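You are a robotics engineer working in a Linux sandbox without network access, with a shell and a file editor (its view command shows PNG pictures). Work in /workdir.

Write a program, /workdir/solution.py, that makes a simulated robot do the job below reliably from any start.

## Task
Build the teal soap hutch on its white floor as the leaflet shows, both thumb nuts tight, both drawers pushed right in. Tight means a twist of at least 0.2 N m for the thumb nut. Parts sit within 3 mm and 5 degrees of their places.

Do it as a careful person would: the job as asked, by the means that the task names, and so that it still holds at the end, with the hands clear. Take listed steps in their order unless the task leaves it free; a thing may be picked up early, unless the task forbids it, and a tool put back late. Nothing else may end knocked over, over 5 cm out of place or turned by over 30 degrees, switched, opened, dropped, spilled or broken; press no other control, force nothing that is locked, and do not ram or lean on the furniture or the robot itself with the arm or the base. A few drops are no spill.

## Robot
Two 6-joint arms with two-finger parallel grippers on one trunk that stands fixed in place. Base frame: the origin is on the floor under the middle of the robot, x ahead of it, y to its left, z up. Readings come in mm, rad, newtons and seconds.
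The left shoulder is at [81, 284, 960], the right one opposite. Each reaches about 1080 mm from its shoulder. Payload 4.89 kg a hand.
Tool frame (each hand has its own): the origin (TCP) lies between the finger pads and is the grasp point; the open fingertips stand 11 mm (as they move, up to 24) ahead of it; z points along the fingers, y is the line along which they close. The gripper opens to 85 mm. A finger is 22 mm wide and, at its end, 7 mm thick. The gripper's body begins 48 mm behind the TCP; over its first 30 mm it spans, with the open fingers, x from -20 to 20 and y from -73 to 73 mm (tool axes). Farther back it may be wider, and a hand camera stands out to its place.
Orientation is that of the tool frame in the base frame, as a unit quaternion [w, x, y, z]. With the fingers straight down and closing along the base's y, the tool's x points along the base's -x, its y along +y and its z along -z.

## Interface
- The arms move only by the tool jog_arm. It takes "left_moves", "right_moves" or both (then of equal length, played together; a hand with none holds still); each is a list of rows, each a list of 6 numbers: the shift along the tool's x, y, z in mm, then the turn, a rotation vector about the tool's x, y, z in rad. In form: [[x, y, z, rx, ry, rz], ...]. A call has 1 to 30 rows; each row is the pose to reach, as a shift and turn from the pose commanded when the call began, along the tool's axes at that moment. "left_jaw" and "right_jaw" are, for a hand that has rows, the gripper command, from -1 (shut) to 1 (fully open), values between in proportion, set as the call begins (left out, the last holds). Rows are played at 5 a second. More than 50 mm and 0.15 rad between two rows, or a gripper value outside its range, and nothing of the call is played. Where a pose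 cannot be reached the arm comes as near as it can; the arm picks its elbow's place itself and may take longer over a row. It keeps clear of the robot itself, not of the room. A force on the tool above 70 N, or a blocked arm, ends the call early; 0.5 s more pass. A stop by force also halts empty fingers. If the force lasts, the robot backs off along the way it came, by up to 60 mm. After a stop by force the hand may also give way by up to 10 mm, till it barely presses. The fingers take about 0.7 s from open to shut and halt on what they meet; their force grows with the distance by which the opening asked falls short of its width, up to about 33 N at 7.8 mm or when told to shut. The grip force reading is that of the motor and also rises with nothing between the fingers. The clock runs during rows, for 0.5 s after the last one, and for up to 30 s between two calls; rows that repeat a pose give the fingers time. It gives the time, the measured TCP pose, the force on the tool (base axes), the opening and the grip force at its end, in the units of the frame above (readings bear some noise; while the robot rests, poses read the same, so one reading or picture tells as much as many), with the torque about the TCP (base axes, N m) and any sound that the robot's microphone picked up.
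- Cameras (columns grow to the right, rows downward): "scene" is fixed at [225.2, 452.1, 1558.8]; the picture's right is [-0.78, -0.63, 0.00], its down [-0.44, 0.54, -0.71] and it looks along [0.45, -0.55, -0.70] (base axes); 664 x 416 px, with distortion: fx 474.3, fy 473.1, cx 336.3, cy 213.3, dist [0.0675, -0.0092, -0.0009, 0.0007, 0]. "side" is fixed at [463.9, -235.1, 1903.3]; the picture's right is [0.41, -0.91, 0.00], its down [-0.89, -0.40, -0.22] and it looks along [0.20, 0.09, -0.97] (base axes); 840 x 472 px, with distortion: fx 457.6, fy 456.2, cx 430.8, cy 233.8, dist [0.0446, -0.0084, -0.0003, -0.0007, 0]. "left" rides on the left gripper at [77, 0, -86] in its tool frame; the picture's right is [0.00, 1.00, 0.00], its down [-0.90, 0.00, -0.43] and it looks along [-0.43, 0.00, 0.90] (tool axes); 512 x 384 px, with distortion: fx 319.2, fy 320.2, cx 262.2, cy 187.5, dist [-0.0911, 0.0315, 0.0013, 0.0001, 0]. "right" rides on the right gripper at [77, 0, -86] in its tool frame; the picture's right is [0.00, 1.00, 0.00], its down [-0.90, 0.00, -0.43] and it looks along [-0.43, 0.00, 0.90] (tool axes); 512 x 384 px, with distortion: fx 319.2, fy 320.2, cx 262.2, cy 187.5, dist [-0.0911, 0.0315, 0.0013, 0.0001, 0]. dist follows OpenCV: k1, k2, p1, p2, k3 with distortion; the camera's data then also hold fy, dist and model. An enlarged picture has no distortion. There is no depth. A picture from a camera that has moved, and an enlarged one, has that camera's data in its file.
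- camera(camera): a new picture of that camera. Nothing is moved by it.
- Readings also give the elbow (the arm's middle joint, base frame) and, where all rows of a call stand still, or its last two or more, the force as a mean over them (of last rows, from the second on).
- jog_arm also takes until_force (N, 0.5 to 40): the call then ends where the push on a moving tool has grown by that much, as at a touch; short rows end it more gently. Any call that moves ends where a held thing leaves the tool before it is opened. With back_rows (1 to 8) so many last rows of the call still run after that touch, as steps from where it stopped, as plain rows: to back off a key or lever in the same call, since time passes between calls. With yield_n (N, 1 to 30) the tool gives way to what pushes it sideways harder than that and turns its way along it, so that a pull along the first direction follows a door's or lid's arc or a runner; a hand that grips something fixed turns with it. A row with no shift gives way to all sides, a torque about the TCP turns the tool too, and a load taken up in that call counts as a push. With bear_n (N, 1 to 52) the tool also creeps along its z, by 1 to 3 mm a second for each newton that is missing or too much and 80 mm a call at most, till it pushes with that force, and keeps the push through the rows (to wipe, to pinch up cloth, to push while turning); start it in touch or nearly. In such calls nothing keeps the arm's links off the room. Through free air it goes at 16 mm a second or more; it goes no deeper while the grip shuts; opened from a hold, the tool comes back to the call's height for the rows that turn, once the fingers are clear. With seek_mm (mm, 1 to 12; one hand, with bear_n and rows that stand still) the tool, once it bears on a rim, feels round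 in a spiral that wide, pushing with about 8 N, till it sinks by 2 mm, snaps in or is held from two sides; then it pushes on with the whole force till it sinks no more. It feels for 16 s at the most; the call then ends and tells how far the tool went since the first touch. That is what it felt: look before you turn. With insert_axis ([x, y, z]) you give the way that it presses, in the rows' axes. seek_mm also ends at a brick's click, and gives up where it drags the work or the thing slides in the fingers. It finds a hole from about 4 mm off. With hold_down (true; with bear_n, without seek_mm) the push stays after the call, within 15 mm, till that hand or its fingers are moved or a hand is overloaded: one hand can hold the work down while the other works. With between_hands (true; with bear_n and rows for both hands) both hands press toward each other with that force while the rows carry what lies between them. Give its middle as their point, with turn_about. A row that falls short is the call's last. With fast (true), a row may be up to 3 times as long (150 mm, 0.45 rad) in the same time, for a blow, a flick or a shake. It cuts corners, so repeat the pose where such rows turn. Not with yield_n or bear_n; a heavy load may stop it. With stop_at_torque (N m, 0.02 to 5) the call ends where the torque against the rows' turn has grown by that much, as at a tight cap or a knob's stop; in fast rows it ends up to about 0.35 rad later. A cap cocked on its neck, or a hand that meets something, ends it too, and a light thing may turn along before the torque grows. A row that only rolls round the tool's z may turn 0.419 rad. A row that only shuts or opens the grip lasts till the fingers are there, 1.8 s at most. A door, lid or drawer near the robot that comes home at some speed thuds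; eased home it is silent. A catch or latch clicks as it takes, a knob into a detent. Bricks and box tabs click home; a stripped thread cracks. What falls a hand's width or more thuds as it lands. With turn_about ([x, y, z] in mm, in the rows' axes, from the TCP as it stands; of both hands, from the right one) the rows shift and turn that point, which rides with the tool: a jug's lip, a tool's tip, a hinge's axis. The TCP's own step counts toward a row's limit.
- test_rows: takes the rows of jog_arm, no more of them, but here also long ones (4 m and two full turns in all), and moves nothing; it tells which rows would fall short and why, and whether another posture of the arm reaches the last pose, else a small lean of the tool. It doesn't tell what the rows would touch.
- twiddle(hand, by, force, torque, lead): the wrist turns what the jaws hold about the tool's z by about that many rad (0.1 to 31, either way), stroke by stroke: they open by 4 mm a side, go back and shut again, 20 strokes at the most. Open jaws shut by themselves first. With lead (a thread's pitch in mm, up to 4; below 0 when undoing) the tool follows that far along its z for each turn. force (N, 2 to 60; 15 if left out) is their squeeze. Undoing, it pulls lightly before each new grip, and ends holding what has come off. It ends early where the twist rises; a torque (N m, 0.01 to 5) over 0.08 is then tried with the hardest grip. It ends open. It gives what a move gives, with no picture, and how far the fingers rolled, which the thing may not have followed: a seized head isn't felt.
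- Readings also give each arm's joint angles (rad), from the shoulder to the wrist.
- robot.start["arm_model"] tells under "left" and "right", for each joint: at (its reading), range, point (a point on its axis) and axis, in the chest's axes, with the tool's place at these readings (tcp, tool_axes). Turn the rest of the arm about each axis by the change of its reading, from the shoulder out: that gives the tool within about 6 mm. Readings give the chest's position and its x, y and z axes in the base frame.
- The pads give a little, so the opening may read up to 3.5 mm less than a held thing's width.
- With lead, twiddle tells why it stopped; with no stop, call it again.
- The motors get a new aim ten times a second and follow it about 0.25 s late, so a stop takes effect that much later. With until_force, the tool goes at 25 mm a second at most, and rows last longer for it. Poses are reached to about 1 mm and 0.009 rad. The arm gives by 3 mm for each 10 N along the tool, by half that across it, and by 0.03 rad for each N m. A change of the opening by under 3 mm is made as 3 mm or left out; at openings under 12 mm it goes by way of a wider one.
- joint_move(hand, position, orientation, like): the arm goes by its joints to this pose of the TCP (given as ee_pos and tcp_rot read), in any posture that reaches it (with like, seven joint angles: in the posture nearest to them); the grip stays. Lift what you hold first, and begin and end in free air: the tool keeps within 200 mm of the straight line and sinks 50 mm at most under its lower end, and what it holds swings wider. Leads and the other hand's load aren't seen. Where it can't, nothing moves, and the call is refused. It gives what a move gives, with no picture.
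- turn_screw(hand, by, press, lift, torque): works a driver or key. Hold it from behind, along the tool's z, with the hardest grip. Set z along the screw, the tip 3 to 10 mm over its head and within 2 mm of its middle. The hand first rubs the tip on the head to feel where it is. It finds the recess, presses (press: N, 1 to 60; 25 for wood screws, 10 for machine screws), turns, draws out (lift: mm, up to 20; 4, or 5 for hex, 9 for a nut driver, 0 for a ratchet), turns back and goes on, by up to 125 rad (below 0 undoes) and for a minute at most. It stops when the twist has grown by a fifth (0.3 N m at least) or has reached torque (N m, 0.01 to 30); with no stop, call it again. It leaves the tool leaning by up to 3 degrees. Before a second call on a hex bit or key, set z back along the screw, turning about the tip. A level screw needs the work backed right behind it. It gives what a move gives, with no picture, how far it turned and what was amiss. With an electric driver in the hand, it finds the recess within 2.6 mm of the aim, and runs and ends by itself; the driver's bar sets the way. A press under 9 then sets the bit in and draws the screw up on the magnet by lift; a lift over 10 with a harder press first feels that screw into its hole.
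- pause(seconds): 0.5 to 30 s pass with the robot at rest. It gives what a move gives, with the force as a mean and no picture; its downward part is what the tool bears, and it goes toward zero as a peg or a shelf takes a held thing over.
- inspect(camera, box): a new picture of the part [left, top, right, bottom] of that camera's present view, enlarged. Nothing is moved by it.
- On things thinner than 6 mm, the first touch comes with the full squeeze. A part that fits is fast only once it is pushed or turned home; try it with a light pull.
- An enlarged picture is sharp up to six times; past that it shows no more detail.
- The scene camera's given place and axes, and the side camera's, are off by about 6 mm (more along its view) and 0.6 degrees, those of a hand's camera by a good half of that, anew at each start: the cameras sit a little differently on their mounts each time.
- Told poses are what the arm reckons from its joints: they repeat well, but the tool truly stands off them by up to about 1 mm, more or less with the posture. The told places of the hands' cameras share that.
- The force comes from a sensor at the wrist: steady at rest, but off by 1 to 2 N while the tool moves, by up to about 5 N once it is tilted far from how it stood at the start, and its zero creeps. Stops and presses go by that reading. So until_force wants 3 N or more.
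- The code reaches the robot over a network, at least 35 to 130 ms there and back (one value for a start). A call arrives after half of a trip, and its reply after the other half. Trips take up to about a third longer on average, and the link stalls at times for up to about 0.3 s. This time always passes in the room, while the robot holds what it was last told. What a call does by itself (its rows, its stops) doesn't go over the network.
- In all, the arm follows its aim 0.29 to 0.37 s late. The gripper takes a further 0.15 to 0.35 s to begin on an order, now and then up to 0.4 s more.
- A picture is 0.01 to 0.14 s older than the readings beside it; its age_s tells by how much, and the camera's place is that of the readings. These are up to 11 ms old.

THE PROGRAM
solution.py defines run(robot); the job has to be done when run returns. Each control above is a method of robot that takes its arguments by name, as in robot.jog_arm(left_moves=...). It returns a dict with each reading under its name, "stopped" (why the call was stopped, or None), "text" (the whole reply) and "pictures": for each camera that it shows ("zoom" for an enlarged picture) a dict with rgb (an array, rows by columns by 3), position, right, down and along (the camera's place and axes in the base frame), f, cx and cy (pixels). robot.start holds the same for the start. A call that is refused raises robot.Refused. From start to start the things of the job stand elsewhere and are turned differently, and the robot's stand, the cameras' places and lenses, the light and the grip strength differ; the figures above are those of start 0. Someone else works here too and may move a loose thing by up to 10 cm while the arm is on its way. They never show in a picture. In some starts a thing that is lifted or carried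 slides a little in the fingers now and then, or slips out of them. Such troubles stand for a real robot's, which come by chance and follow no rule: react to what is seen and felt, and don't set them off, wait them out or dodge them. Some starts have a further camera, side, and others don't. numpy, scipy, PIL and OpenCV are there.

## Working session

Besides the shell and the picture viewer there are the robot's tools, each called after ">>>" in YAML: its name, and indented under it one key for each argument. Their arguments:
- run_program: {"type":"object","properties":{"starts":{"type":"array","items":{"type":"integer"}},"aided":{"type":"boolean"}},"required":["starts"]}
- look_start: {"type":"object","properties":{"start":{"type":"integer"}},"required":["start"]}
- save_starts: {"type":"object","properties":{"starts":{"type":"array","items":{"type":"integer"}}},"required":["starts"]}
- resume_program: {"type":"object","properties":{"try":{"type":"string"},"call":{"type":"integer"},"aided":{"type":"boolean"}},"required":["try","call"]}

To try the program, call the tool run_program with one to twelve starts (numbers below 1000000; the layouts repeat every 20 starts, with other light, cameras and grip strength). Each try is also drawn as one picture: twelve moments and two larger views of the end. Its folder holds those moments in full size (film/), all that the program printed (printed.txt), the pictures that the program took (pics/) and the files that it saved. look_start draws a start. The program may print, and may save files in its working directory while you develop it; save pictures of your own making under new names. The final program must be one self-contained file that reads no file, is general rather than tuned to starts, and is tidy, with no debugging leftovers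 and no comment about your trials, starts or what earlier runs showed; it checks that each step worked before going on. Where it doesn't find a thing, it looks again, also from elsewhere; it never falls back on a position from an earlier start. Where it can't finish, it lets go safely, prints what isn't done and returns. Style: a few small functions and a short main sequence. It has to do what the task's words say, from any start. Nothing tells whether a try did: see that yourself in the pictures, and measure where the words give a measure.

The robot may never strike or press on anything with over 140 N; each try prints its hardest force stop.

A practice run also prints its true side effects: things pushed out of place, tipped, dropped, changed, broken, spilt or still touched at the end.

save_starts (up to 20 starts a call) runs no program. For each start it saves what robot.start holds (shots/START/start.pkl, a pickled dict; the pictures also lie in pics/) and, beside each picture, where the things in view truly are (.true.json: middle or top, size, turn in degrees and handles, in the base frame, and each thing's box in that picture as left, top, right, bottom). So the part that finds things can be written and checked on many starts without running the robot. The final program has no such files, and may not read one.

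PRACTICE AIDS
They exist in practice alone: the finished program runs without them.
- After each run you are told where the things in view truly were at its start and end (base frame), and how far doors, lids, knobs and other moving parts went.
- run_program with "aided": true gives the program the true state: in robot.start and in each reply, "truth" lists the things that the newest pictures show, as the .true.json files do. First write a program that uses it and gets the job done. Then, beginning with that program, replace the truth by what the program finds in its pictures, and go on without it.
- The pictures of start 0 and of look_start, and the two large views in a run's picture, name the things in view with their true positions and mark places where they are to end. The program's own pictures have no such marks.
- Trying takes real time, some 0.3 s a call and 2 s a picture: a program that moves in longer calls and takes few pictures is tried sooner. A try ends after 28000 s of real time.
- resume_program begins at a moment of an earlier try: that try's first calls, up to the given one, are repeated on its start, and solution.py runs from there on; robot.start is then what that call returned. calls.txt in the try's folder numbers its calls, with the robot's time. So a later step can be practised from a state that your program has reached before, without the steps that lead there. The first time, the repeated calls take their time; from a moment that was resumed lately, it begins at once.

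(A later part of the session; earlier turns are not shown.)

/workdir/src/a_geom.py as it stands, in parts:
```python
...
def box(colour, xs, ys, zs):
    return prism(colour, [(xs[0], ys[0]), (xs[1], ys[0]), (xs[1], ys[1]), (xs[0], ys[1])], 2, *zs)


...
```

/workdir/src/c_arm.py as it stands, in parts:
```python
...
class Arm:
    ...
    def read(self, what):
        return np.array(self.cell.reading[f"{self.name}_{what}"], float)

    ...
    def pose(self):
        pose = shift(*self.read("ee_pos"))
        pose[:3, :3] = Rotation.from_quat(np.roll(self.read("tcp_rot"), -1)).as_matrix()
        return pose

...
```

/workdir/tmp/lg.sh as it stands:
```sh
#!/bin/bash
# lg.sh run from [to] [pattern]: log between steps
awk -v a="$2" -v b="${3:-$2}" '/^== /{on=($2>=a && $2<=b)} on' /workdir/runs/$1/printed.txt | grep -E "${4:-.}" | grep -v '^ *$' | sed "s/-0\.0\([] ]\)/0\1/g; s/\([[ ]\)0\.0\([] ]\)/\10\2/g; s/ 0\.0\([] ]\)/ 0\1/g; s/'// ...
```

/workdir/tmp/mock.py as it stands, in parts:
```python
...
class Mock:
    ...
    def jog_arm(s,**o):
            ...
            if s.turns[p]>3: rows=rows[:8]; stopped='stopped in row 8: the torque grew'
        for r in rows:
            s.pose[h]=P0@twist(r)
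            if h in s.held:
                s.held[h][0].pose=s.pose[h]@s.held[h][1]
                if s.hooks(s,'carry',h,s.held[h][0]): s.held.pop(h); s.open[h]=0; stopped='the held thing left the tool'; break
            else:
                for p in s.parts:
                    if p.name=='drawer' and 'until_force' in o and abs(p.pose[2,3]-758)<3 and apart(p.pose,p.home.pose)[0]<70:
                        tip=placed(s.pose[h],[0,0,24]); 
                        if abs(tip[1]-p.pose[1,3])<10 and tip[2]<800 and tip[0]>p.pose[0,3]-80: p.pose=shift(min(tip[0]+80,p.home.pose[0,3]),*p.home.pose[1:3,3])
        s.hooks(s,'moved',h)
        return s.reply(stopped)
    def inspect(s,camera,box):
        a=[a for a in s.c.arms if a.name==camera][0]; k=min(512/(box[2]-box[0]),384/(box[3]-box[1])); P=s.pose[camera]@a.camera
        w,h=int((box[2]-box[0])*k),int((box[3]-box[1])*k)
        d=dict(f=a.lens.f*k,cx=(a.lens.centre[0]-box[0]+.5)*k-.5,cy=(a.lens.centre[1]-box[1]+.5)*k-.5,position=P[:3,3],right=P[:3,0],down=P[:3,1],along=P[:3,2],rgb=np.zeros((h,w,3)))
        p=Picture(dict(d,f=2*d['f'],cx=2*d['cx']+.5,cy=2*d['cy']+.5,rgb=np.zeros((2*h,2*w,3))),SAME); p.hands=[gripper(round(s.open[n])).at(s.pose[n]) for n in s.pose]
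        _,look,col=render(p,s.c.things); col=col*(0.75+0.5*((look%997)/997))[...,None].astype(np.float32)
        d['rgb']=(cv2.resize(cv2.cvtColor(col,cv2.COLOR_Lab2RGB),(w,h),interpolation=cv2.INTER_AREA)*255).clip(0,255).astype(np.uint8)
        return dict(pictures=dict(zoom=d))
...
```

```bash
cd /workdir; python - <<'EOF'
def sub(f, a, b, n=1):
    s=open(f).read(); assert s.count(a)>=1, (f,a); open(f,'w').write(s.replace(a,b) if n==0 else s.replace(a,b,n))
sub('tmp/mock.py',"w,h=int((box[2]-box[0])*k),int((box[3]-box[1])*k)","w,h=512,384; box=[(box[0]+box[2])/2-256/k,(box[1]+box[3])/2-192/k]")
EOF
cd tmp; export OMP_NUM_THREADS=1 PYTHONHASHSEED=1; time (python mock.py 5 > m5.txt 2>&1 & python mock.py 18 > m18.txt 2>&1; wait); tail -n 4 m5.txt m18.txt | sed 's/  */ /g' | cut -c1-600
```

```text
==> m5.txt <==
 raise Trouble(f"the {thing.name} was not found")
sol.Trouble: the drawer was not found
 | rec drawer#359 real 134s
TRUE [0.0, 0.0, 0.0, 0.0, 0.0, 0.0, 0.0, 0.0, 0.0, 0.0, 0.0, 0.0, 60.4, 514.8]

==> m18.txt <==
 raise Trouble(f"the {thing.name} was not found")
sol.Trouble: the drawer was not found
 | rec drawer#338 real 115s
TRUE [0.0, 0.0, 0.0, 0.0, 0.0, 0.0, 0.0, 0.0, 0.0, 0.0, 0.0, 0.0, 59.7, 530.0]
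real	2m14.095s
user	4m3.552s
sys	0m0.743s
```

```bash
cd /workdir; python - <<'EOF'
def sub(f, a, b, n=1):
    s=open(f).read(); assert s.count(a)>=1, (f,a); open(f,'w').write(s.replace(a,b) if n==0 else s.replace(a,b,n))
sub('tmp/mock.py',"abs(p.pose[2,3]-758)<3","abs(p.pose[2,3]-758)<8")
EOF
W=170; grep -A40 "^== 12" tmp/m5.txt | cut -c1-150 | grep -v like | head -34
```

```text
== 12 drawer from call 331
 plan drawer: right cost 1.2 pt [-72 25 24] tilt 0 lean 0 0.2s
  #332 t572 r n19 [434.7 -89.6 -82.2 -11.4 28.4 -42.9] {'right_jaw': -0.46} -> [635.6 -520.8 858.4] F[0.0 0.0 0.0] T[0.00 0.00 0.00] o23.0 g0  
  fit#333 drawer 0.99 moved[-0.3 -0.9 -0.5 -0.2 0.1 0.1] anch [] cams [0.05 0.00]
  #334 t572 r n1 [0.8 0.1 22.4 -0.1 0.2 -0.1]  -> [635.5 -521.6 836.0] F[0.0 0.0 0.0] T[0.00 0.00 0.00] o23.0 g0  
  #335 t575 r n10 [0.0 0.0 48.0 0.0 -0.0 -0.0] {'until_force': 8} -> [635.4 -521.7 788.0] F[0.0 0.0 0.0] T[0.00 0.00 0.00] o23.0 g0  
  #336 t576 r n3 [-0.0 0.0 0.0 0.0 -0.0 -0.0] {'right_jaw': -1.0} -> [635.4 -521.7 788.0] F[0.0 0.0 0.0] T[0.00 0.00 0.00] o7.8 g0  
  #337 t577 r n3 [0.1 0.1 -30.0 0.0 -0.0 -0.0]  -> [635.4 -521.7 818.0] F[0.0 0.0 0.0] T[0.00 0.00 0.00] o7.8 g0  
  #338 t581 r n16 [-331.8 48.8 -20.2 0.1 -0.2 -1.0]  -> [592.2 -189.1 837.5] F[0.0 0.0 0.0] T[0.00 0.00 0.00] o7.8 g0  
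  #339 t583 l n9 [130.2 -2.1 206.8 10.7 -0.0 10.5] {'left_jaw': 1.0} -> [413.7 -23.0 1015.7] F[0.0 0.0 0.0] T[0.00 0.00 0.00] o85.0 g0  
  fit#341 drawer 0.94 moved[0.0 0.1 -0.1 0.1 -0.1 -0.1] anch [0.94 0.00 0.88 0.00 0.89 0.92 0.00 0.00 0.00] cams [1.83 0.04] [0.18 0.07]
  #342 t584 r n4 [0.1 -15.0 27.8 -0.1 0.1 -0.1]  -> [607.2 -189.2 809.6] F[0.0 0.0 0.0] T[0.00 0.00 0.00] o7.8 g0  
  fit#344 drawer 0.92 moved[0.0 -0.1 0.0 -0.0 0.0 0.0] anch [0.90 0.56 0.95 0.00 0.88 0.89 0.00 0.00 0.00] cams [1.49 0.03] [0.20 0.07]
  #345 t585 r n1 [-0.1 0.0 0.0 0.0 -0.0 0.0] {'until_force': 7} -> [607.2 -189.1 809.6] F[0.0 0.0 0.0] T[0.00 0.00 0.00] o7.8 g0  
  #346 t588 r n10 [0.0 -16.0 -0.0 0.0 -0.0 -0.0] {'until_force': 7} -> [623.2 -189.1 809.6] F[0.0 0.0 0.0] T[0.00 0.00 0.00] o7.8 g0  
  #347 t591 r n16 [0.1 -77.0 -0.1 0.0 -0.0 -0.0] {'until_force': 7} -> [700.2 -189.1 809.6] F[0.0 0.0 0.0] T[0.00 0.00 0.00] o7.8 g0  
  #348 t594 r n9 [0.0 -10.0 -0.0 0.0 -0.0 -0.0] {'until_force': 7} -> [710.2 -189.1 809.6] F[0.0 0.0 0.0] T[0.00 0.00 0.00] o7.8 g0  
  #349 t595 r n3 [-0.0 -0.0 3.0 0.0 -0.0 -0.0] {'until_force': 7} -> [710.2 -189.1 806.6] F[0.0 0.0 0.0] T[0.00 0.00 0.00] o7.8 g0  
  #350 t596 r n5 [-0.0 -0.0 5.0 0.0 -0.0 -0.0] {'until_force': 4} -> [710.2 -189.1 801.6] F[0.0 0.0 0.0] T[0.00 0.00 0.00] o7.8 g0  
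  #351 t597 r n3 [0.0 0.0 0.0 0.0 -0.0 -0.0] {'right_jaw': -0.46} -> [710.2 -189.1 801.6] F[0.0 0.0 0.0] T[0.00 0.00 0.00] o23.0 g0  
  #352 t599 r n5 [0.0 0.0 -45.0 0.0 -0.0 -0.0]  -> [710.3 -189.0 846.6] F[0.0 0.0 0.0] T[0.00 0.00 0.00] o23.0 g0  
  #353 t605 r n26 [25.0 52.1 33.1 39.1 -39.2 83.8] {'right_jaw': -0.06} -> [658.2 -214.1 813.7] F[0.0 0.0 0.0] T[0.00 0.00 0.00] o40.0 g0  
  #354 t606 r n3 [0.0 0.0 20.0 -0.0 0.0 0.0]  -> [673.5 -214.1 800.8] F[0.0 0.0 0.0] T[0.00 0.00 0.00] o40.0 g0  
  #355 t611 r n24 [-48.8 -0.0 50.4 0.0 -0.0 0.0] {'until_force': 8} -> [743.5 -214.1 805.8] F[0.0 0.0 0.0] T[0.00 0.00 0.00] o40.0 g0  
  #356 t614 r n14 [-10.3 -0.0 12.3 -0.0 -0.0 -0.0] {'until_force': 8} -> [759.5 -214.1 805.8] F[0.0 0.0 0.0] T[0.00 0.00 0.00] o40.0 g0  
  #357 t616 r n8 [0.0 0.0 -40.0 -0.0 -0.0 -0.0] {'until_force': 5} -> [728.8 -214.1 831.5] F[0.0 0.0 0.0] T[0.00 0.00 0.00] o40.0 g0  
  fit#359 drawer 0.20 moved[0.2 0.1 0.9 0.0 0.2 -0.0] anch [0.16 0.81 0.75 0.65 0.76 0.94 0.00 0.00 0.00] cams [1.54 0.08] [0.64 0.10]
  fit#359 drawer 0.20 moved[-0.1 -0.2 0.6 0.6 0.4 -0.4] anch [0.16 0.82 0.75 0.65 0.85 0.94 0.00 0.00 0.00] cams [1.57 0.08] [0.62 0.11]
the drawer is not where it was put
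  #360 t619 r n10 [0.0 0.0 -45.0 -0.0 -0.0 -0.0] {'until_force': 5} -> [694.4 -214.1 860.4] F[0.0 0.0 0.0] T[0.00 0.00 0.00] o40.0 g0  
  #361 t622 l n14 [-100.5 405.4 -103.6 -14.7 32.9 -26.7] {'left_jaw': 1.0} -> [613.0 330.0 1160.0] F[0.0 0.0 0.0] T[0.00 0.00 0.00] o85.0 g0  
  #362 t625 r n11 [-177.2 -45.9 -254.9 0.0 38.0 0.0] {'right_jaw': 1.0} -> [613.0 -260.0 1160.0] F[0.0 0.0 0.0] T[0.00 0.00 0.00] o85.0 g0  
  #365 t627 r n10 [-0.0 -300.0 0.0 -0.0 0.0 0.0] {'right_jaw': 1.0} -> [613.0 -560.0 1160.0] F[0.0 0.0 0.0] T[0.00 0.00 0.00] o85.0 g0  
  #366 t630 l n11 [0.0 -300.0 -0.0 0.0 0.0 0.0] {'left_jaw': 1.0} -> [613.0 30.0 1160.0] F[0.0 0.0 0.0] T[0.00 0.00 0.00] o85.0 g0  
```

>>> run_program:
  starts: [20,25,32,38]

```text
start 20: the program ran to its end; ended at 411 s after 179 calls; force stops 0; side effects: none; picture: runs/021_start20/film.png
truly, at the start (base frame, mm): hutch dowel middle [650.0, 279.0, 762.0], turned -90.0 degrees; hutch dowel middle [650.0, 243.0, 762.0], turned -90.0 degrees; hutch dowel middle [650.0, 207.0, 762.0], turned -90.0 degrees; hutch dowel middle [650.0, 171.0, 762.0], turned -90.0 degrees; left cheek middle [830.0, 216.0, 840.0], turned -90.0 degrees; right cheek middle [830.0, 154.0, 840.0], turned -90.0 degrees; back panel middle [835.0, 285.0, 826.0], turned 0.0 degrees; divided shelf middle [920.0, -451.0, 761.0], turned -101.0 degrees; token drawer middle [712.0, -386.0, 765.0], turned -87.0 degrees; token drawer middle [730.0, -624.0, 765.0], turned -2.0 degrees; gallery rod middle [845.0, 85.0, 769.0], turned 0.0 degrees; hutch roof middle [669.0, -140.0, 761.0], turned -91.0 degrees; thumb nut middle [684.0, 69.0, 748.0], turned -171.0 degrees; thumb nut middle [703.0, 151.0, 748.0], turned 168.0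 degrees; hutch floor middle [850.0, -130.0, 755.0], turned -90.0 degrees
truly, at the end (base frame, mm): hutch dowel middle [795.0, 4.0, 762.0], turned -74.0 degrees; hutch dowel middle [890.0, 4.0, 762.0], turned -170.0 degrees; hutch dowel middle [795.0, -266.0, 762.0], turned 180.0 degrees; hutch dowel middle [890.0, -266.0, 762.0], turned 180.0 degrees; left cheek middle [830.0, 216.0, 840.0], turned -90.0 degrees; right cheek middle [830.0, 154.0, 840.0], turned -90.0 degrees; back panel middle [835.0, 285.0, 826.0], turned 0.0 degrees; divided shelf middle [920.0, -451.0, 761.0], turned -101.0 degrees; token drawer middle [712.0, -386.0, 765.0], turned -87.0 degrees; token drawer middle [730.0, -624.0, 765.0], turned -2.0 degrees; gallery rod middle [845.0, 85.0, 769.0], turned 0.0 degrees; hutch roof middle [669.0, -140.0, 761.0], turned -91.0 degrees; thumb nut middle [684.0, 69.0, 748.0], turned -171.0 degrees; thumb nut middle [703.0, 151.0, 748.0], turned 168.0 degrees
                                                                                                                                                                                                                                                                                                                                                                                                                                                                                                                                                                                                                                                                                                                                                                                                                                                                                                                                                                                                                                                                                                                                                                                                                                                                                                                                                                                                                                                        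                                                                                                                                                                                                                                                                                                                                                                                                                                                                                                                                                                                                                                                                                                                                                                                                                                     
0#26:0.0 1#47:0.0 2#69:0.0 FAILED #179   File "solution.py", line 1247, in build_in
    raise Trouble(f"the {part.name} is not in its place")
<run_path>.Trouble: the dowel is not in its place
 | jam dowel#110, rec dowel#126, rec dowel#137, rec dowel#148, rec dowel#159, rec dowel#170 real 726s

start 25: the program ran to its end; ended at 447 s after 139 calls; force stops 0; side effects: none; picture: runs/021_start25/film.png
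truly, at the start (base frame, mm): hutch dowel middle [650.0, 129.0, 762.0], turned -90.0 degrees; hutch dowel middle [650.0, 93.0, 762.0], turned -90.0 degrees; hutch dowel middle [650.0, 57.0, 762.0], turned -90.0 degrees; hutch dowel middle [650.0, 21.0, 762.0], turned -90.0 degrees; left cheek middle [830.0, 66.0, 840.0], turned -90.0 degrees; right cheek middle [830.0, 4.0, 840.0], turned -90.0 degrees; back panel middle [835.0, 135.0, 826.0], turned 0.0 degrees; divided shelf middle [905.0, -605.0, 761.0], turned -90.0 degrees; token drawer middle [699.0, -548.0, 765.0], turned -91.0 degrees; token drawer middle [711.0, -755.0, 765.0], turned -33.0 degrees; gallery rod middle [845.0, -65.0, 769.0], turned 0.0 degrees; hutch roof middle [696.0, -259.0, 761.0], turned -91.0 degrees; thumb nut middle [632.0, -55.0, 748.0], turned 66.0 degrees; thumb nut middle [696.0, -11.0, 748.0], turned 9.0 degrees
truly, at the end (base frame, mm): hutch dowel middle [650.0, 129.0, 762.0], turned -90.0 degrees; hutch dowel middle [650.0, 93.0, 762.0], turned -90.0 degrees; hutch dowel middle [740.0, 4.0, 744.0], turned 5.0 degrees; hutch dowel middle [890.0, -415.0, 762.0], turned 15.0 degrees; left cheek middle [830.0, 66.0, 840.0], turned -90.0 degrees; right cheek middle [830.0, 4.0, 840.0], turned -90.0 degrees; back panel middle [835.0, 135.0, 826.0], turned 0.0 degrees; divided shelf middle [905.0, -605.0, 761.0], turned -90.0 degrees; token drawer middle [699.0, -548.0, 765.0], turned -91.0 degrees; token drawer middle [711.0, -755.0, 765.0], turned -33.0 degrees; gallery rod middle [845.0, -65.0, 769.0], turned 0.0 degrees; hutch roof middle [656.0, -258.0, 761.0], turned -90.0 degrees; thumb nut middle [632.0, -55.0, 748.0], turned 66.0 degrees; thumb nut middle [696.0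, -11.0, 748.0], turned 9.0 degrees
                                                                                                                                                                                                                                                                                                                                                                                                                                                                                                                                                                                                                                                                                                                                                                                                                                                                                                                                                                                                                                                                                                                                                                                                                                                                                                                                                                                                                                                                                                                                                                                                                                                                                                                                                                                                                                                                                                                                                                                                                                                                                                                                                                                                                                                                                                       
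0#47:0.0 FAILED #139   File "solution.py", line 1247, in build_in
    raise Trouble(f"the {part.name} is not in its place")
<run_path>.Trouble: the dowel is not in its place
 | LOST#85, rec dowel#85, rec dowel#94, rec dowel#103, rec dowel#112, rec dowel#121, rec dowel#130 real 1093s

start 32: the program ran to its end; ended at 373 s after 102 calls; force stops 0; side effects: none; picture: runs/021_start32/film.png
truly, at the start (base frame, mm): hutch dowel middle [700.0, 229.0, 762.0], turned -90.0 degrees; hutch dowel middle [700.0, 193.0, 762.0], turned -90.0 degrees; hutch dowel middle [700.0, 157.0, 762.0], turned -90.0 degrees; hutch dowel middle [700.0, 121.0, 762.0], turned -90.0 degrees; left cheek middle [880.0, 166.0, 840.0], turned -90.0 degrees; right cheek middle [880.0, 104.0, 840.0], turned -90.0 degrees; back panel middle [885.0, 235.0, 826.0], turned 0.0 degrees; divided shelf middle [949.0, -494.0, 761.0], turned -89.0 degrees; token drawer middle [751.0, -414.0, 765.0], turned -95.0 degrees; token drawer middle [749.0, -607.0, 765.0], turned -83.0 degrees; gallery rod middle [895.0, 35.0, 769.0], turned 0.0 degrees; hutch roof middle [759.0, -180.0, 761.0], turned -89.0 degrees; thumb nut middle [679.0, -72.0, 748.0], turned -81.0 degrees; thumb nut middle [756.0, 114.0, 748.0], turned 13.0 degrees; hutch floor middle [900.0, -180.0, 755.0], turned -90.0 degrees
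truly, at the end (base frame, mm): hutch dowel middle [700.0, 229.0, 762.0], turned -90.0 degrees; hutch dowel middle [700.0, 193.0, 762.0], turned -90.0 degrees; hutch dowel middle [700.0, 157.0, 762.0], turned -90.0 degrees; hutch dowel middle [700.0, 121.0, 762.0], turned -90.0 degrees; left cheek middle [880.0, 166.0, 840.0], turned -90.0 degrees; right cheek middle [880.0, 104.0, 840.0], turned -90.0 degrees; back panel middle [885.0, 235.0, 826.0], turned 0.0 degrees; divided shelf middle [949.0, -494.0, 761.0], turned -89.0 degrees; token drawer middle [751.0, -414.0, 765.0], turned -95.0 degrees; token drawer middle [749.0, -607.0, 765.0], turned -83.0 degrees; gallery rod middle [895.0, 35.0, 769.0], turned 0.0 degrees; hutch roof middle [739.0, -180.0, 761.0], turned -90.0 degrees; thumb nut middle [679.0, -72.0, 748.0], turned -81.0 degrees; thumb nut middle [756.0, 114.0, 748.0], turned 13.0 degrees
                                                                                                                                                                                                                                                                                                                                                                                                                                                                                                                                                                                                                                                                                                                                                                                                                                                                                                                                                                                                                                                                                                                                                                                                                                                                                                                                                                                                                                                                                                                                  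                                                                                                                                                                                                                                                                                                                                                                                                                                                                                                                                                                                                                                                                                                                                                                                            
FAILED #102   File "solution.py", line 1247, in build_in
    raise Trouble(f"the {part.name} is not in its place")
<run_path>.Trouble: the dowel is not in its place
 | rec dowel#48, rec dowel#57, rec dowel#66, rec dowel#75, rec dowel#84, rec dowel#93 real 956s

start 38: the program ran to its end; ended at 855 s after 441 calls; force stops 0; side effects: none; picture: runs/021_start38/film.png
truly, at the start (base frame, mm): hutch dowel middle [700.0, 279.0, 762.0], turned -90.0 degrees; hutch dowel middle [700.0, 243.0, 762.0], turned -90.0 degrees; hutch dowel middle [700.0, 207.0, 762.0], turned -90.0 degrees; hutch dowel middle [700.0, 171.0, 762.0], turned -90.0 degrees; left cheek middle [880.0, 216.0, 840.0], turned -90.0 degrees; right cheek middle [880.0, 154.0, 840.0], turned -90.0 degrees; back panel middle [885.0, 285.0, 826.0], turned 0.0 degrees; divided shelf middle [975.0, -457.0, 761.0], turned 88.0 degrees; token drawer middle [758.0, -385.0, 765.0], turned -85.0 degrees; token drawer middle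 [771.0, -574.0, 765.0], turned 20.0 degrees; gallery rod middle [895.0, 85.0, 769.0], turned 0.0 degrees; hutch roof middle [728.0, -143.0, 761.0], turned -102.0 degrees; thumb nut middle [738.0, 50.0, 748.0], turned 155.0 degrees; thumb nut middle [751.0, 131.0, 748.0], turned 67.0 degrees
truly, at the end (base frame, mm): hutch dowel middle [844.0, 5.0, 763.0], turned -128.0 degrees; hutch dowel middle [939.0, 4.0, 763.0], turned -159.0 degrees; hutch dowel middle [844.0, -266.0, 763.0], turned 98.0 degrees; hutch dowel middle [939.0, -266.0, 763.0], turned -158.0 degrees; left cheek middle [899.0, 1.0, 853.0], turned -90.0 degrees; right cheek middle [898.0, -262.0, 853.0], turned -90.0 degrees; back panel middle [973.0, -130.0, 839.0], turned -90.0 degrees; divided shelf middle [892.0, -131.0, 839.0], turned -90.0 degrees; token drawer middle [758.0, -385.0, 765.0], turned -85.0 degrees; token drawer middle [771.0, -574.0, 765.0], turned 20.0 degrees; gallery rod middle [838.0, -129.0, 850.0], turned 90.0 degrees; hutch roof middle [728.0, -143.0, 761.0], turned -102.0 degrees; thumb nut middle [738.0, 50.0, 748.0], turned 155.0 degrees; thumb nut middle [751.0, 131.0, 748.0], turned 67.0 degrees
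                                                                                                                                                                                                                                                                                                                                                                                                                                                                                                                                                                                                                                                                                                                                                                                                                                                                                                                                                                                                                                                                                                                                                                                                                                                                                                                                                                                                                                                                                                                                                                                                                                                                                                                                                                                                                                                                                                                                                                                                                                                     
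0#26:0.0 1#47:0.0 2#70:1.2 3#96:0.0 4#118:1.2 5#159:0.0 6#180:2.0 7#204:1.6 FAILED #441   File "solution.py", line 1247, in build_in
    raise Trouble(f"the {part.name} is not in its place")
<run_path>.Trouble: the rod is not in its place
 | LOST#127, rec right c#127, jam rod#246, jam rod#255, jam rod#267, jam rod#279, jam rod#288, jam rod#300, jam rod#314, jam rod#323, jam rod#332, jam rod#341, jam rod#350, jam rod#359, jam rod#370, jam rod#379, jam rod#388, jam rod#400, rec rod#414, rec rod#423, rec rod#432 real 1346s
```

```bash
cd /workdir; W=165 tmp/lg.sh 021_start20 3 3 | head -64 | grep -v "^ *like" | sed 's/anch.*cams/cams/'
```

```text
== 3 dowel from call 93
 plan dowel: left cost 2.5 pt [0 0 17] tilt 10 lean 0 2.2s
  #94 t211 l n14 [63.1 -167.0 342.7 -28.1 20.1 -70.2] {jaw: -0.48} -> [635.5 279.2 855.7] F[-0.4 -0.1 0] T[0.03 -0.06 0.01] o21.6 g0  
  fit#95 dowel 0.82 moved[-0.4 0 0 0 0 0] cams [0.00 0.00]
  #96 t212 l n1 [-0.6 0 22.1 0 0 0.1]  -> [640.1 279.3 834.5] F[0.3 -0.3 -0.1] T[0.04 0.03 0.02] o21.6 g0  
  #97 t215 l n10 [0 0 48.0 0 0 0] {until_force: 8} -> [648.8 278.5 787.0] F[-0.4 0.4 -0.3] T[-0.06 -0.06 0.00] o21.6 g0  
  #98 t217 l n3 [0 0 0 0 0 0] {jaw: -1.0} -> [648.8 278.5 786.9] F[-0.5 0 -0.4] T[-0.01 -0.08 0.00] o8.0 g38  
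  #99 t218 l n4 [-5.2 0 -29.5 0 0 0]  -> [648.6 278.6 817.1] F[-0.5 0.3 -0.5] T[-0.04 -0.10 -0.02] o8.0 g39  
  #100 t225 r n27 [279.4 -339.6 -574.8 5.6 21.5 13.8]  -> [429.7 -469.1 1160.7] F[0.5 0 0.2] T[0.00 0.12 0.02] o22.4 g0  
  #101 t229 l n18 [-131.7 -274.9 5.8 -2.6 0 -14.9]  -> [779.5 4.3 833.9] F[-0.2 0 0.2] T[-0.01 -0.03 0.01] o8.0 g39  
  #102 t233 r n15 [-227.4 102.7 201.6 -35.5 -30.2 -67.2] {jaw: 1.0} -> [688.5 -366.8 1002.0] F[-0.3 -1.0 -0.5] T[0.11 0.01 0.10] o85.0 g0  
  fit#104 dowel 0.57 moved[1.6 0.6 -1.0 0 0 0] cams [2.06 0.09] [0.41 0.06]
  fit#104 dowel 0.60 moved[1.7 0.9 1.8 0 2.2 0] cams [2.05 0.08] [0.32 0.06]
  fit#104 dowel 0.44 moved[1.4 0.9 1.9 0 1.6 0] cams [2.05 0.09] [0.32 0.06]
  #105 t236 l n4 [-8.2 -4.4 28.9 0 -0.1 -0.1]  -> [794.0 3.4 807.1] F[0.1 -0.2 0.1] T[0.01 0.00 0.01] o8.0 g38  
  fit#107 dowel 0.68 moved[0.7 1.0 -0.1 -0.1 0.1 0] cams [1.92 0.07] [0.35 0.04]
  fit#107 dowel 0.67 moved[0.4 0.9 2.7 -0.1 1.9 0] cams [1.90 0.07] [0.33 0.03]
  fit#107 dowel 0.62 moved[0.6 0.7 -6.2 0 -0.4 0] cams [1.90 0.07] [0.25 0.02]
  #108 t238 l n2 [0.7 -1.1 -0.2 -0.1 -0.1 0] {until_force: 7} -> [793.9 2.3 807.0] F[0.1 -0.1 0.1] T[0.00 0.02 0.01] o8.0 g39  
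  #109 t241 l n10 [2.1 0 11.8 0 0 0] {until_force: 7} -> [793.6 3.2 797.6] F[-0.1 3.1 4.2] T[0.11 0.00 0.00] o8.0 g38  
  #110 t243 l n6 [1.2 0 6.9 0 0 0] {until_force: 7} -> [793.9 3.6 796.7] F[-0.5 1.2 1.2] T[0.01 -0.02 0.00] o8.0 g39 stopped in row 6 (left: the force on the tool ch
  #111 t244 l n1 [1.2 -0.8 1.7 0.4 0.1 -0.2]  -> [793.7 2.9 797.4] F[0.2 3.9 4.7] T[0.17 -0.09 0.01] o8.0 g39  
  #112 t245 l n2 [-2.1 0 -11.8 0 0 0]  -> [793.1 1.2 806.8] F[-0.2 0.3 0.1] T[-0.05 -0.03 -0.04] o8.0 g39  
  #113 t247 l n4 [9.4 4.0 -30.1 0 0 0]  -> [777.7 1.2 834.6] F[0.2 0.2 -0.3] T[-0.03 0.01 -0.02] o8.0 g39  
  fit#115 dowel 0.73 moved[-0.1 0.2 -0.3 -0.1 0 0] cams [2.40 0.11] [0.46 0.06]
  fit#115 dowel 0.67 moved[0.3 0.3 2.6 -0.1 -3.7 0] cams [2.39 0.12] [0.44 0.06]
  fit#115 dowel 0.48 moved[0 0.2 4.4 0 0 0] cams [2.38 0.10] [0.46 0.07]
  #116 t250 l n4 [-9.6 -4.3 29.8 -0.1 0 0]  -> [793.2 1.4 807.3] F[-0.3 0.3 0.3] T[-0.06 -0.03 0.00] o8.0 g38  
  fit#118 dowel 0.73 moved[-0.5 -1.1 0.5 -0.2 0 0] cams [1.49 0.05] [0.56 0.06]
  fit#118 dowel 0.77 moved[-0.8 -1.2 3.6 -0.2 2.7 0] cams [1.50 0.06] [0.56 0.06]
  fit#118 dowel 0.49 moved[-0.9 -1.4 -1.3 0.1 0.3 0] cams [1.45 0.05] [0.37 0.03]
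  #119 t252 l n2 [-0.4 1.0 0.6 -0.2 0 0] {until_force: 7} -> [793.6 2.1 806.1] F[-0.3 0.1 0.2] T[-0.04 -0.05 0.00] o8.0 g39  
  #120 t255 l n10 [2.1 -0.1 11.8 0 0 0] {until_force: 7} -> [793.6 3.1 797.2] F[0.4 3.1 4.4] T[0.05 -0.05 -0.01] o8.0 g39  
  #121 t257 l n6 [1.2 0 6.9 0 0 0] {until_force: 7} -> [793.8 3.2 788.8] F[-1.2 4.0 1.6] T[0.12 -0.08 -0.01] o8.0 g38  
  #122 t258 l n6 [0.9 0 4.9 0 0 0] {until_force: 4} -> [793.6 3.2 786.8] F[1.6 2.1 0.3] T[0.06 -0.07 0.02] o8.0 g39 stopped in row 5 (left: the force on the tool cha
  #123 t260 l n3 [0 0 0 0 0 0] {jaw: -0.48} -> [793.2 1.9 786.5] F[-0.4 0.4 0.6] T[-0.06 -0.03 -0.01] o22.4 g0  
  #124 t263 l n9 [0 0 -40.0 0 0 0] {until_force: 5} -> [786.5 0 825.9] F[-0.1 0.4 -0.4] T[-0.04 -0.02 -0.03] o22.4 g0  
  fit#126 dowel 0.65 moved[0.8 1.2 0.5 0 0 0] cams [2.05 0.08] [0.34 0.07]
  fit#126 dowel 0.75 moved[0.8 1.3 -3.8 0.1 -0.4 0] cams [2.06 0.08] [0.41 0.06]
 plan dowel: None 1.6s
 plan dowel: right cost 3.8 pt [0 0 17] tilt 10 lean 0 3.4s
 plan dowel: right cost 3.7 pt [0 0 17] tilt 10 lean 0 3.1s
 plan dowel: right cost 4.5 pt [0 0 17] tilt 10 lean 0 4.1s
 plan dowel: left cost 2.4 pt [0 0 17] tilt 0 lean 0 3.6s
 plan dowel: right cost 4.4 pt [0 0 17] tilt 20 lean 0 3.0s
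 plan dowel: left cost 2.4 pt [0 0 17] tilt 0 lean 0 2.8s
 plan dowel: left cost 2.1 pt [0 0 17] tilt 0 lean 0 3.3s
 plan dowel: left cost 2.2 pt [0 0 17] tilt 0 lean 0 5.2s
 plan dowel: left cost 1.9 pt [0 0 17] tilt 0 lean 0 4.5s
```

```bash
cd /workdir; W=165 tmp/lg.sh 021_start25 1 1 | head -40 | sed 's/anch.*cams/cams/'; echo; W=165 tmp/lg.sh 021_start32 0 0 | head -22 | sed 's/anch.*cams/cams/'
```

```text
== 1 dowel from call 76
 plan dowel: right cost 1.6 pt [0 0 17] tilt 0 lean 0 1.6s
  #77 t191 l n17 [241.0 -208.6 -371.9 -35.3 30.2 -67.3]  -> [429.2 470.4 1159.8] F[0.5 0.2 0] T[0.01 0.06 -0.01] o85.0 g0  
  #78 t198 r n30 [-33.3 -351.5 -128.9 -0.2 -0.1 -166.0] {jaw: -0.48} -> [767.9 -84.2 955.9] F[0.4 0 0.8] T[0.01 0.04 -0.01] o21.8 g0  
  #79 t203 r n19 [115.4 142.5 99.7 0 -0.1 -89.4] {jaw: -0.48} -> [650.6 56.5 856.1] F[-0.5 -0.1 0.7] T[0.02 -0.08 0.01] o21.8 g0  
  fit#80 dowel 0.78 moved[0.2 -0.9 0 0 0 0] cams [0.00 0.00]
     like 0.76
  #81 t204 r n1 [-1.1 0.1 21.9 0.1 0 0]  -> [650.7 57.9 833.6] F[-0.3 0 0.7] T[0.00 -0.06 0.00] o21.8 g0  
  #82 t206 r n10 [0 0 48.0 0 0 0] {until_force: 8} -> [650.7 57.9 786.0] F[-0.4 0 0.8] T[0.00 -0.07 0.00] o21.8 g0  
  #83 t208 r n3 [0 0 0 0 0 0] {jaw: -1.0} -> [650.6 57.9 786.0] F[-1.2 0.1 0.5] T[0.00 -0.05 -0.01] o8.2 g32  
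  #84 t210 r n3 [0 0 -30.0 0 0 0]  -> [650.6 57.6 816.1] F[-0.5 0.2 0.3] T[-0.02 -0.08 -0.02] o8.2 g32  
  #85 LOST the dowel slipped out of the fingers at [706.3 -38.1 929.9] t: 211.7\nee_pos: [429.2, 470.4, 1159.9]\ntcp_rot: [0.087, 0.0, 0.996, -0.001]\nft_force: [-0.
the dowel slipped out of the fingers
  #86 t214 r n10 [0 0 -45.0 0 0 0] {until_force: 5} -> [706.0 -38.6 975.1] F[-0.7 -0.4 0.1] T[0.06 -0.11 -0.02] o0.0 g26  
  #87 t217 l n9 [-180.5 -140.1 31.8 0 -2.0 0] {jaw: 1.0} -> [612.6 329.6 1160.1] F[-0.4 0.7 0.2] T[-0.09 -0.06 -0.02] o85.0 g0  
  #88 t221 r n15 [221.6 93.9 -185.1 9.4 -9.4 89.8] {jaw: 1.0} -> [612.9 -260.0 1160.0] F[-0.9 1.0 0.6] T[-0.13 -0.10 -0.06] o85.0 g0  
  #91 t223 r n10 [-0.4 -300.0 0 0 0 -0.1] {jaw: 1.0} -> [612.4 -560.1 1160.0] F[-1.1 0.4 0.3] T[-0.06 -0.14 -0.03] o85.0 g0  
  #92 t226 l n11 [-0.5 -299.9 0.1 0 0 -0.1] {jaw: 1.0} -> [612.7 30.2 1159.9] F[0.2 0.9 -0.2] T[-0.12 0.01 -0.03] o85.0 g0  
 cands dowel: 0.59@[748 -76 745]0 0.51@[748 -148 745]-0 0.49@[637 395 745]-0
 plan dowel: None 1.0s
 plan dowel: right cost 2.3 pt [0 0 17] tilt 0 lean 0 1.4s
 plan dowel: right cost 4.3 pt [0 0 17] tilt 10 lean 0 1.1s
 plan dowel: right cost 1.9 pt [0 0 17] tilt 0 lean 0 1.6s
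 plan dowel: right cost 2.2 pt [0 0 17] tilt 0 lean 0 1.6s
 plan dowel: right cost 2.3 pt [0 0 17] tilt 0 lean 0 1.5s
 plan dowel: right cost 1.8 pt [0 0 17] tilt 0 lean 0 1.6s
 plan dowel: right cost 2.6 pt [0 0 17] tilt 0 lean 0 1.5s
 plan dowel: right cost 2.4 pt [0 0 17] tilt 0 lean 0 1.7s
 plan dowel: right cost 4.3 pt [0 0 17] tilt 10 lean 0 1.3s
 plan dowel: right cost 2.4 pt [0 0 17] tilt 0 lean 0 1.6s
 plan dowel: right cost 4.3 pt [0 0 17] tilt 10 lean 0 1.3s
 plan dowel: right cost 1.7 pt [0 0 17] tilt 0 lean 0 2.7s
 plan dowel: right cost 1.6 pt [0 0 17] tilt 0 lean 0 1.6s
 plan dowel: right cost 4.0 pt [0 0 17] tilt 10 lean 0 2.1s
 plan dowel: right cost 1.4 pt [0 0 17] tilt 0 lean 0 1.5s
 plan dowel: right cost 1.9 pt [0 0 17] tilt 0 lean 0 1.8s
 plan dowel: right cost 2.0 pt [0 0 17] tilt 0 lean 0 1.5s
 plan dowel: right cost 2.0 pt [0 0 17] tilt 0 lean 0 1.5s
 plan dowel: right cost 1.7 pt [0 0 17] tilt 0 lean 0 2.4s
 plan dowel: right cost 1.7 pt [0 0 17] tilt 0 lean 0 2.5s

== 0 dowel from call 47
 plan dowel: right cost 2.2 pt [0 0 17] tilt 10 lean 0 1.4s
  #48 t129 r n15 [-287.3 70.9 -31.6 0.2 -10.0 -0.1] {jaw: -0.48} -> [684.6 98.9 865.3] F[-0.7 -0.8 0.2] T[0.12 -0.11 -0.01] o23.7 g0 out of reach right hand out of r
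the right arm stopped on its way (out of reach)
  #49 t132 r n10 [0 0 -45.0 0 0 0] {until_force: 5} -> [685.0 91.2 910.1] F[0.9 -1.0 -0.6] T[0.19 0.14 0.01] o23.7 g0  
  #50 t138 l n25 [-165.4 460.7 -132.0 -7.3 33.4 -13.3] {jaw: 1.0} -> [612.2 329.8 1161.3] F[-1.1 -0.3 -0.5] T[0.04 -0.17 0.00] o85.0 g0  
  #51 t141 r n15 [302.3 72.5 -307.3 17.2 -1.6 88.4] {jaw: 1.0} -> [613.1 -260.2 1160.0] F[-0.9 -1.3 -0.4] T[0.19 -0.15 0.04] o85.0 g0  
  #54 t144 r n10 [0.2 -299.9 0 0 0.1 0] {jaw: 1.0} -> [613.5 -560.2 1160.2] F[-0.9 -1.0 0.1] T[0.15 -0.11 0.04] o85.0 g0  
  #55 t148 l n11 [-0.2 -299.9 0.1 0.1 0 0] {jaw: 1.0} -> [612.6 29.7 1160.7] F[-0.3 0.2 -0.3] T[-0.03 -0.04 -0.01] o85.0 g0  
 cands dowel: 0.60@[797 23 745]0 0.60@[795 52 745]0 0.55@[865 85 745]0
 plan dowel: None 1.0s
 plan dowel: right cost 2.4 pt [0 0 17] tilt 10 lean 0 1.4s
 plan dowel: right cost 3.6 pt [0 0 17] tilt 10 lean 0 1.2s
 plan dowel: right cost 2.0 pt [0 0 17] tilt 10 lean 0 1.4s
 plan dowel: right cost 6.7 pt [0 0 17] tilt 10 lean 0 1.0s
 plan dowel: right cost 1.7 pt [0 0 17] tilt 10 lean 0 1.5s
 plan dowel: right cost 2.3 pt [0 0 17] tilt 10 lean 0 1.4s
 plan dowel: right cost 1.6 pt [0 0 17] tilt 10 lean 0 1.4s
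 plan dowel: right cost 2.8 pt [0 0 17] tilt 10 lean 0 1.4s
 plan dowel: right cost 2.5 pt [0 0 17] tilt 10 lean 0 1.2s
 plan dowel: right cost 3.7 pt [0 0 17] tilt 10 lean 0 1.2s
 plan dowel: right cost 2.5 pt [0 0 17] tilt 10 lean 0 1.2s
```

```bash
cd /workdir; W=165 tmp/lg.sh 021_start38 4 4 | head -30 | sed 's/anch.*cams/cams/' | grep -v like; grep -h "#48 " runs/021_start32/printed.txt | cut -c150-500;  grep -h "LOST" runs/021_start*/printed.txt | grep -o "at \[[^]]*\]\|\[[^]]*heard.*"; tail -n 3 runs/021_start32/calls.txt | cut -c1-300; sed -n 47,49p runs/021_start32/calls.txt | cut -c1-400
```

```text
== 4 right cheek from call 118
 plan right cheek: right cost 2.5 pt [-32 0 68] tilt 40 lean 0 0.4s
  #119 t272 l n30 [501.4 197.6 -512.2 -5.2 0 -29.3]  -> [430.7 471.5 1242.2] F[0.4 0 0.8] T[-0.02 0.05 0.02] o22.3 g0  
  #120 t273 l n4 [14.3 0 81.2 0 0 0]  -> [431.7 472.0 1160.2] F[0.4 -0.2 0.5] T[0.00 0.06 0.03] o22.3 g0  
  #121 t280 r n30 [-336.9 78.7 600.4 50.9 4.7 54.9] {jaw: -0.32} -> [795.9 149.3 892.8] F[-0.3 0.5 -0.3] T[-0.02 -0.10 -0.04] o29.2 g0  
  fit#122 right cheek 0.94 moved[-0.2 1.4 -0.1 0.1 -0.1 -0.2] cams [0.01 0.00]
  #123 t281 r n1 [0.7 1.6 21.8 0.1 -0.2 0.2]  -> [808.7 151.1 875.4] F[-0.7 0.4 -0.2] T[-0.01 -0.12 -0.02] o29.2 g0  
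  #124 t284 r n10 [0 0 48.0 0 0 0] {until_force: 8} -> [840.2 150.9 838.8] F[-0.5 0.2 -0.6] T[-0.02 -0.13 -0.03] o29.2 g0  
  #125 t286 r n3 [0 0 0 0 0 0] {jaw: -1.0} -> [840.2 150.9 838.9] F[0.1 0.4 -0.4] T[0.01 -0.09 -0.03] o14.7 g36  
  #126 t288 r n5 [-29.0 0 -34.4 0 0 0]  -> [840.3 150.7 884.5] F[-0.5 0.2 -0.9] T[0.00 -0.15 -0.04] o2.1 g3  
  #127 LOST the right cheek slipped out of the fingers at [840.6 150.6 886.1] t: 288.5\nee_pos: [431.6, 471.9, 1160.3]\ntcp_rot: [0.087, 0.004, 0.996, -0.001]\nft_fo
the right cheek slipped out of the fingers
  #128 t291 r n10 [0 0 -45.0 0 0 0] {until_force: 5} -> [811.7 150.5 920.7] F[0.6 1.0 0] T[-0.08 0.06 -0.11] o0.0 g28  
  #129 t294 l n9 [-180.0 -140.2 31.8 0 -2.0 -0.1] {jaw: 1.0} -> [613.6 329.5 1160.2] F[0 -0.7 0] T[0.10 -0.02 0.05] o85.0 g0  
  #130 t298 r n18 [-2.3 -409.0 -312.9 0.2 28.1 0.1] {jaw: 1.0} -> [612.1 -259.4 1161.0] F[0.3 0.1 -0.6] T[0.01 0.01 0.00] o85.0 g0  
  #133 t301 r n10 [-0.6 -300.2 0.4 0 0 -0.1] {jaw: 1.0} -> [612.1 -559.7 1160.6] F[-0.2 0 -0.6] T[0.03 -0.06 0.01] o85.0 g0  
  #134 t304 l n11 [-0.4 -299.8 -0.1 0 -0.1 -0.1] {jaw: 1.0} -> [611.0 30.8 1161.1] F[0.7 -0.3 0.3] T[0.04 0.09 0.04] o85.0 g0  
 cands right cheek: 0.80@[864 148 745]0 0.53@[879 150 745]-0 0.44@[847 147 745]-7
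 plan right cheek: right cost 2.3 pt [-32 0 68] tilt 30 lean 0 0.4s
  #137 t315 l n19 [178.7 439.6 -38.2 -0.1 2.0 0]  -> [431.1 470.2 1159.7] F[0.7 -0.7 0.1] T[0.11 0.07 0.02] o85.0 g0  
  #138 t322 r n30 [-131.2 708.0 244.5 0 -18.0 -0.1] {jaw: -0.32} -> [791.9 148.3 947.8] F[-0.1 -0.2 -0.2] T[0.05 -0.07 0.02] o28.3 g0  
  #139 t323 r n3 [25.0 0 43.3 0 0 0] {jaw: -0.32} -> [791.4 147.9 897.7] F[0.1 0 -0.3] T[0.02 -0.03 0.01] o28.3 g0  
  fit#140 right cheek 0.90 moved[-0.3 2.8 -0.1 0 0 0] cams [0.01 0.00]
  #141 t324 r n1 [-0.1 2.9 21.7 0 0 0.1]  -> [802.5 151.1 879.8] F[-0.6 0 -0.8] T[0.02 -0.13 0.00] o28.8 g0  
  #142 t327 r n10 [0 0 48.0 0 0 0] {until_force: 8} -> [826.6 150.8 836.9] F[-0.2 0.3 -0.9] T[-0.03 -0.09 -0.01] o28.3 g0  
  #143 t329 r n3 [0 0 0 0 0 0] {jaw: -1.0} -> [826.6 150.8 837.8] F[-0.4 0.4 -0.3] T[-0.01 -0.10 -0.01] o14.7 g37  
  #144 t331 r n5 [-22.5 0 -39.0 0 0 0]  -> [826.5 150.4 882.5] F[-0.2 0.1 -2.5] T[-0.01 -0.01 0.01] o14.7 g37  
  #145 t335 r n18 [-28.6 -416.1 -10.9 0.1 0.1 -0.1]  -> [846.1 -265.5 906.8] F[-0.3 0.7 -2.7] T[-0.07 -0.01 -0.04] o14.7 g37  
each right hand out of reach, : row 14 (row 14: the arm would meet the other arm; short by 21.0 mm and 0.0 rad)
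at [706.3 -38.1 929.9]
[-0.02, -0.04,' ['heard: thud']
at [840.6 150.6 886.1]
100 372.8 s jog_arm
101 372.9 s inspect
102 373.0 s inspect
47 123.3 s inspect
48 128.8 s jog_arm
49 131.7 s jog_arm
```

```bash
cd /workdir; W=165 tmp/lg.sh 021_start38 8 8 | head -44 | sed 's/anch.*cams/cams/' | grep -v like
```

```text
== 8 rod from call 228
 plan rod: right cost 3.7 pt [0 -30 -9] tilt 30 lean 0 1.8s
  #229 t497 l n18 [323.7 -205.6 -320.4 -28.1 20.0 -70.1]  -> [431.0 471.0 1158.7] F[0.7 0 -0.1] T[0.00 0.05 0.00] o85.0 g0  
  #230 t502 r n20 [-82.5 -217.0 49.8 -0.2 30.0 0.8] {jaw: -0.45} -> [823.9 85.7 846.6] F[-0.4 -0.4 -0.2] T[0.09 -0.07 0.05] o23.2 g0  
  fit#231 rod 0.97 moved[1.5 0 0 0 0 0.2] cams [0.01 0.00]
  #232 t503 r n1 [-0.1 -1.2 22.1 0.1 0 -0.2]  -> [835.3 86.6 827.2] F[0.2 -0.2 -0.7] T[0.04 -0.04 0.02] o23.2 g0  
  #233 t506 r n10 [0 0 48.0 0 0 0] {until_force: 8} -> [858.7 86.5 785.5] F[-1.0 0 -0.4] T[0.04 -0.16 0.00] o23.2 g0  
  #234 t508 r n3 [0 0 0 0 0 0] {jaw: -1.0} -> [858.7 86.4 785.5] F[-1.4 -0.1 -0.4] T[-0.01 -0.17 -0.02] o9.7 g37  
  #235 t509 r n3 [15.0 0 -26.0 0 0 0]  -> [858.8 86.2 815.4] F[-0.1 -0.2 -1.3] T[0.05 -0.04 0.01] o9.7 g37  
  #236 t516 r n30 [62.9 156.3 -293.4 -15.3 -22.0 130.6]  -> [766.6 -69.5 1101.2] F[-0.3 0.3 -1.4] T[-0.01 -0.09 -0.03] o9.7 g37  
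  #237 t523 r n30 [84.4 -91.2 140.3 -18.3 22.1 141.6]  -> [811.8 -164.3 946.5] F[-0.5 -0.3 -0.1] T[-0.02 -0.10 -0.02] o9.7 g37  
  #238 t524 r n2 [-16.1 11.3 28.2 0 0 0]  -> [823.1 -164.2 913.5] F[-0.1 -0.1 -0.8] T[-0.01 -0.05 0.00] o9.7 g37  
  #239 t529 l n23 [-118.7 -529.1 144.8 6.9 -35.3 13.5] {jaw: 1.0} -> [571.4 -58.1 1038.1] F[1.1 0.6 0.4] T[-0.10 0.11 -0.04] o85.0 g0  
  fit#241 rod 0.61 moved[2.3 0.7 -0.3 -0.1 0 -0.5] cams [1.34 0.15] [1.23 0.07]
  fit#241 rod 0.81 moved[2.0 1.7 -1.1 -2.8 0 -0.6] cams [1.34 0.15] [1.30 0.09]
  fit#241 rod 0.81 moved[2.1 1.7 10.8 -2.8 0 -0.5] cams [1.35 0.15] [1.24 0.07]
  #242 t533 r n4 [-15.0 13.7 20.9 0.3 2.8 -0.5]  -> [836.5 -166.9 887.9] F[-0.2 0.3 -0.7] T[-0.09 -0.06 -0.03] o9.7 g37  
  fit#244 rod 0.85 moved[0.2 0.2 -0.1 0 0 -0.3] cams [1.36 0.13] [1.34 0.12]
  fit#244 rod 0.83 moved[0.2 0.2 2.9 0 0 -0.2] cams [1.36 0.13] [1.34 0.12]
  fit#244 rod 0.84 moved[0.3 0.2 14.9 0 0 -0.2] cams [1.36 0.13] [1.35 0.12]
  #245 t535 r n2 [-0.2 0 -0.1 0.1 0 -0.2] {until_force: 7} -> [836.6 -166.8 887.7] F[-0.3 0 -0.8] T[-0.03 -0.09 -0.04] o9.7 g37  
  #246 t538 r n11 [-10.8 0 16.8 0 0 0] {until_force: 7} -> [837.4 -167.6 874.9] F[1.0 -0.9 -0.2] T[-0.08 -0.14 -0.17] o9.7 g36 stopped in row 10 (rigd): the force on
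  #247 t539 r n2 [7.6 -0.1 -10.9 0.3 0.2 -0.3]  -> [836.7 -166.6 888.8] F[0 -1.0 -1.2] T[0.12 -0.04 -0.02] o9.7 g37  
  #248 t540 r n4 [15.2 -15.0 -23.5 0 0 0]  -> [821.6 -166.7 916.4] F[-0.5 -0.7 -0.5] T[0.03 -0.12 -0.06] o9.7 g37  
  fit#250 rod 0.80 moved[1.2 -0.1 -0.3 -0.1 0 -0.1] cams [1.15 0.15] [1.86 0.10]
  fit#250 rod 0.74 moved[1.2 0.6 -1.4 -0.4 0 -0.2] cams [1.16 0.15] [1.91 0.10]
  fit#250 rod 0.76 moved[0.3 0.3 10.8 -0.2 0 0.3] cams [1.22 0.14] [3.09 0.15]
  #251 t544 r n4 [-15.0 13.9 23.3 0 0.1 -0.1]  -> [835.3 -166.7 889.0] F[0 -0.3 -0.1] T[-0.05 -0.04 -0.02] o9.7 g37  
  fit#253 rod 0.83 moved[-0.7 0 -0.2 -0.3 0 -0.1] cams [1.15 0.14] [2.08 0.12]
  fit#253 rod 0.82 moved[-0.7 0.1 2.8 -0.3 0 -0.1] cams [1.19 0.14] [2.09 0.12]
  fit#253 rod 0.76 moved[2.4 0.5 13.3 -0.1 0 0.3] cams [1.19 0.14] [1.95 0.13]
```

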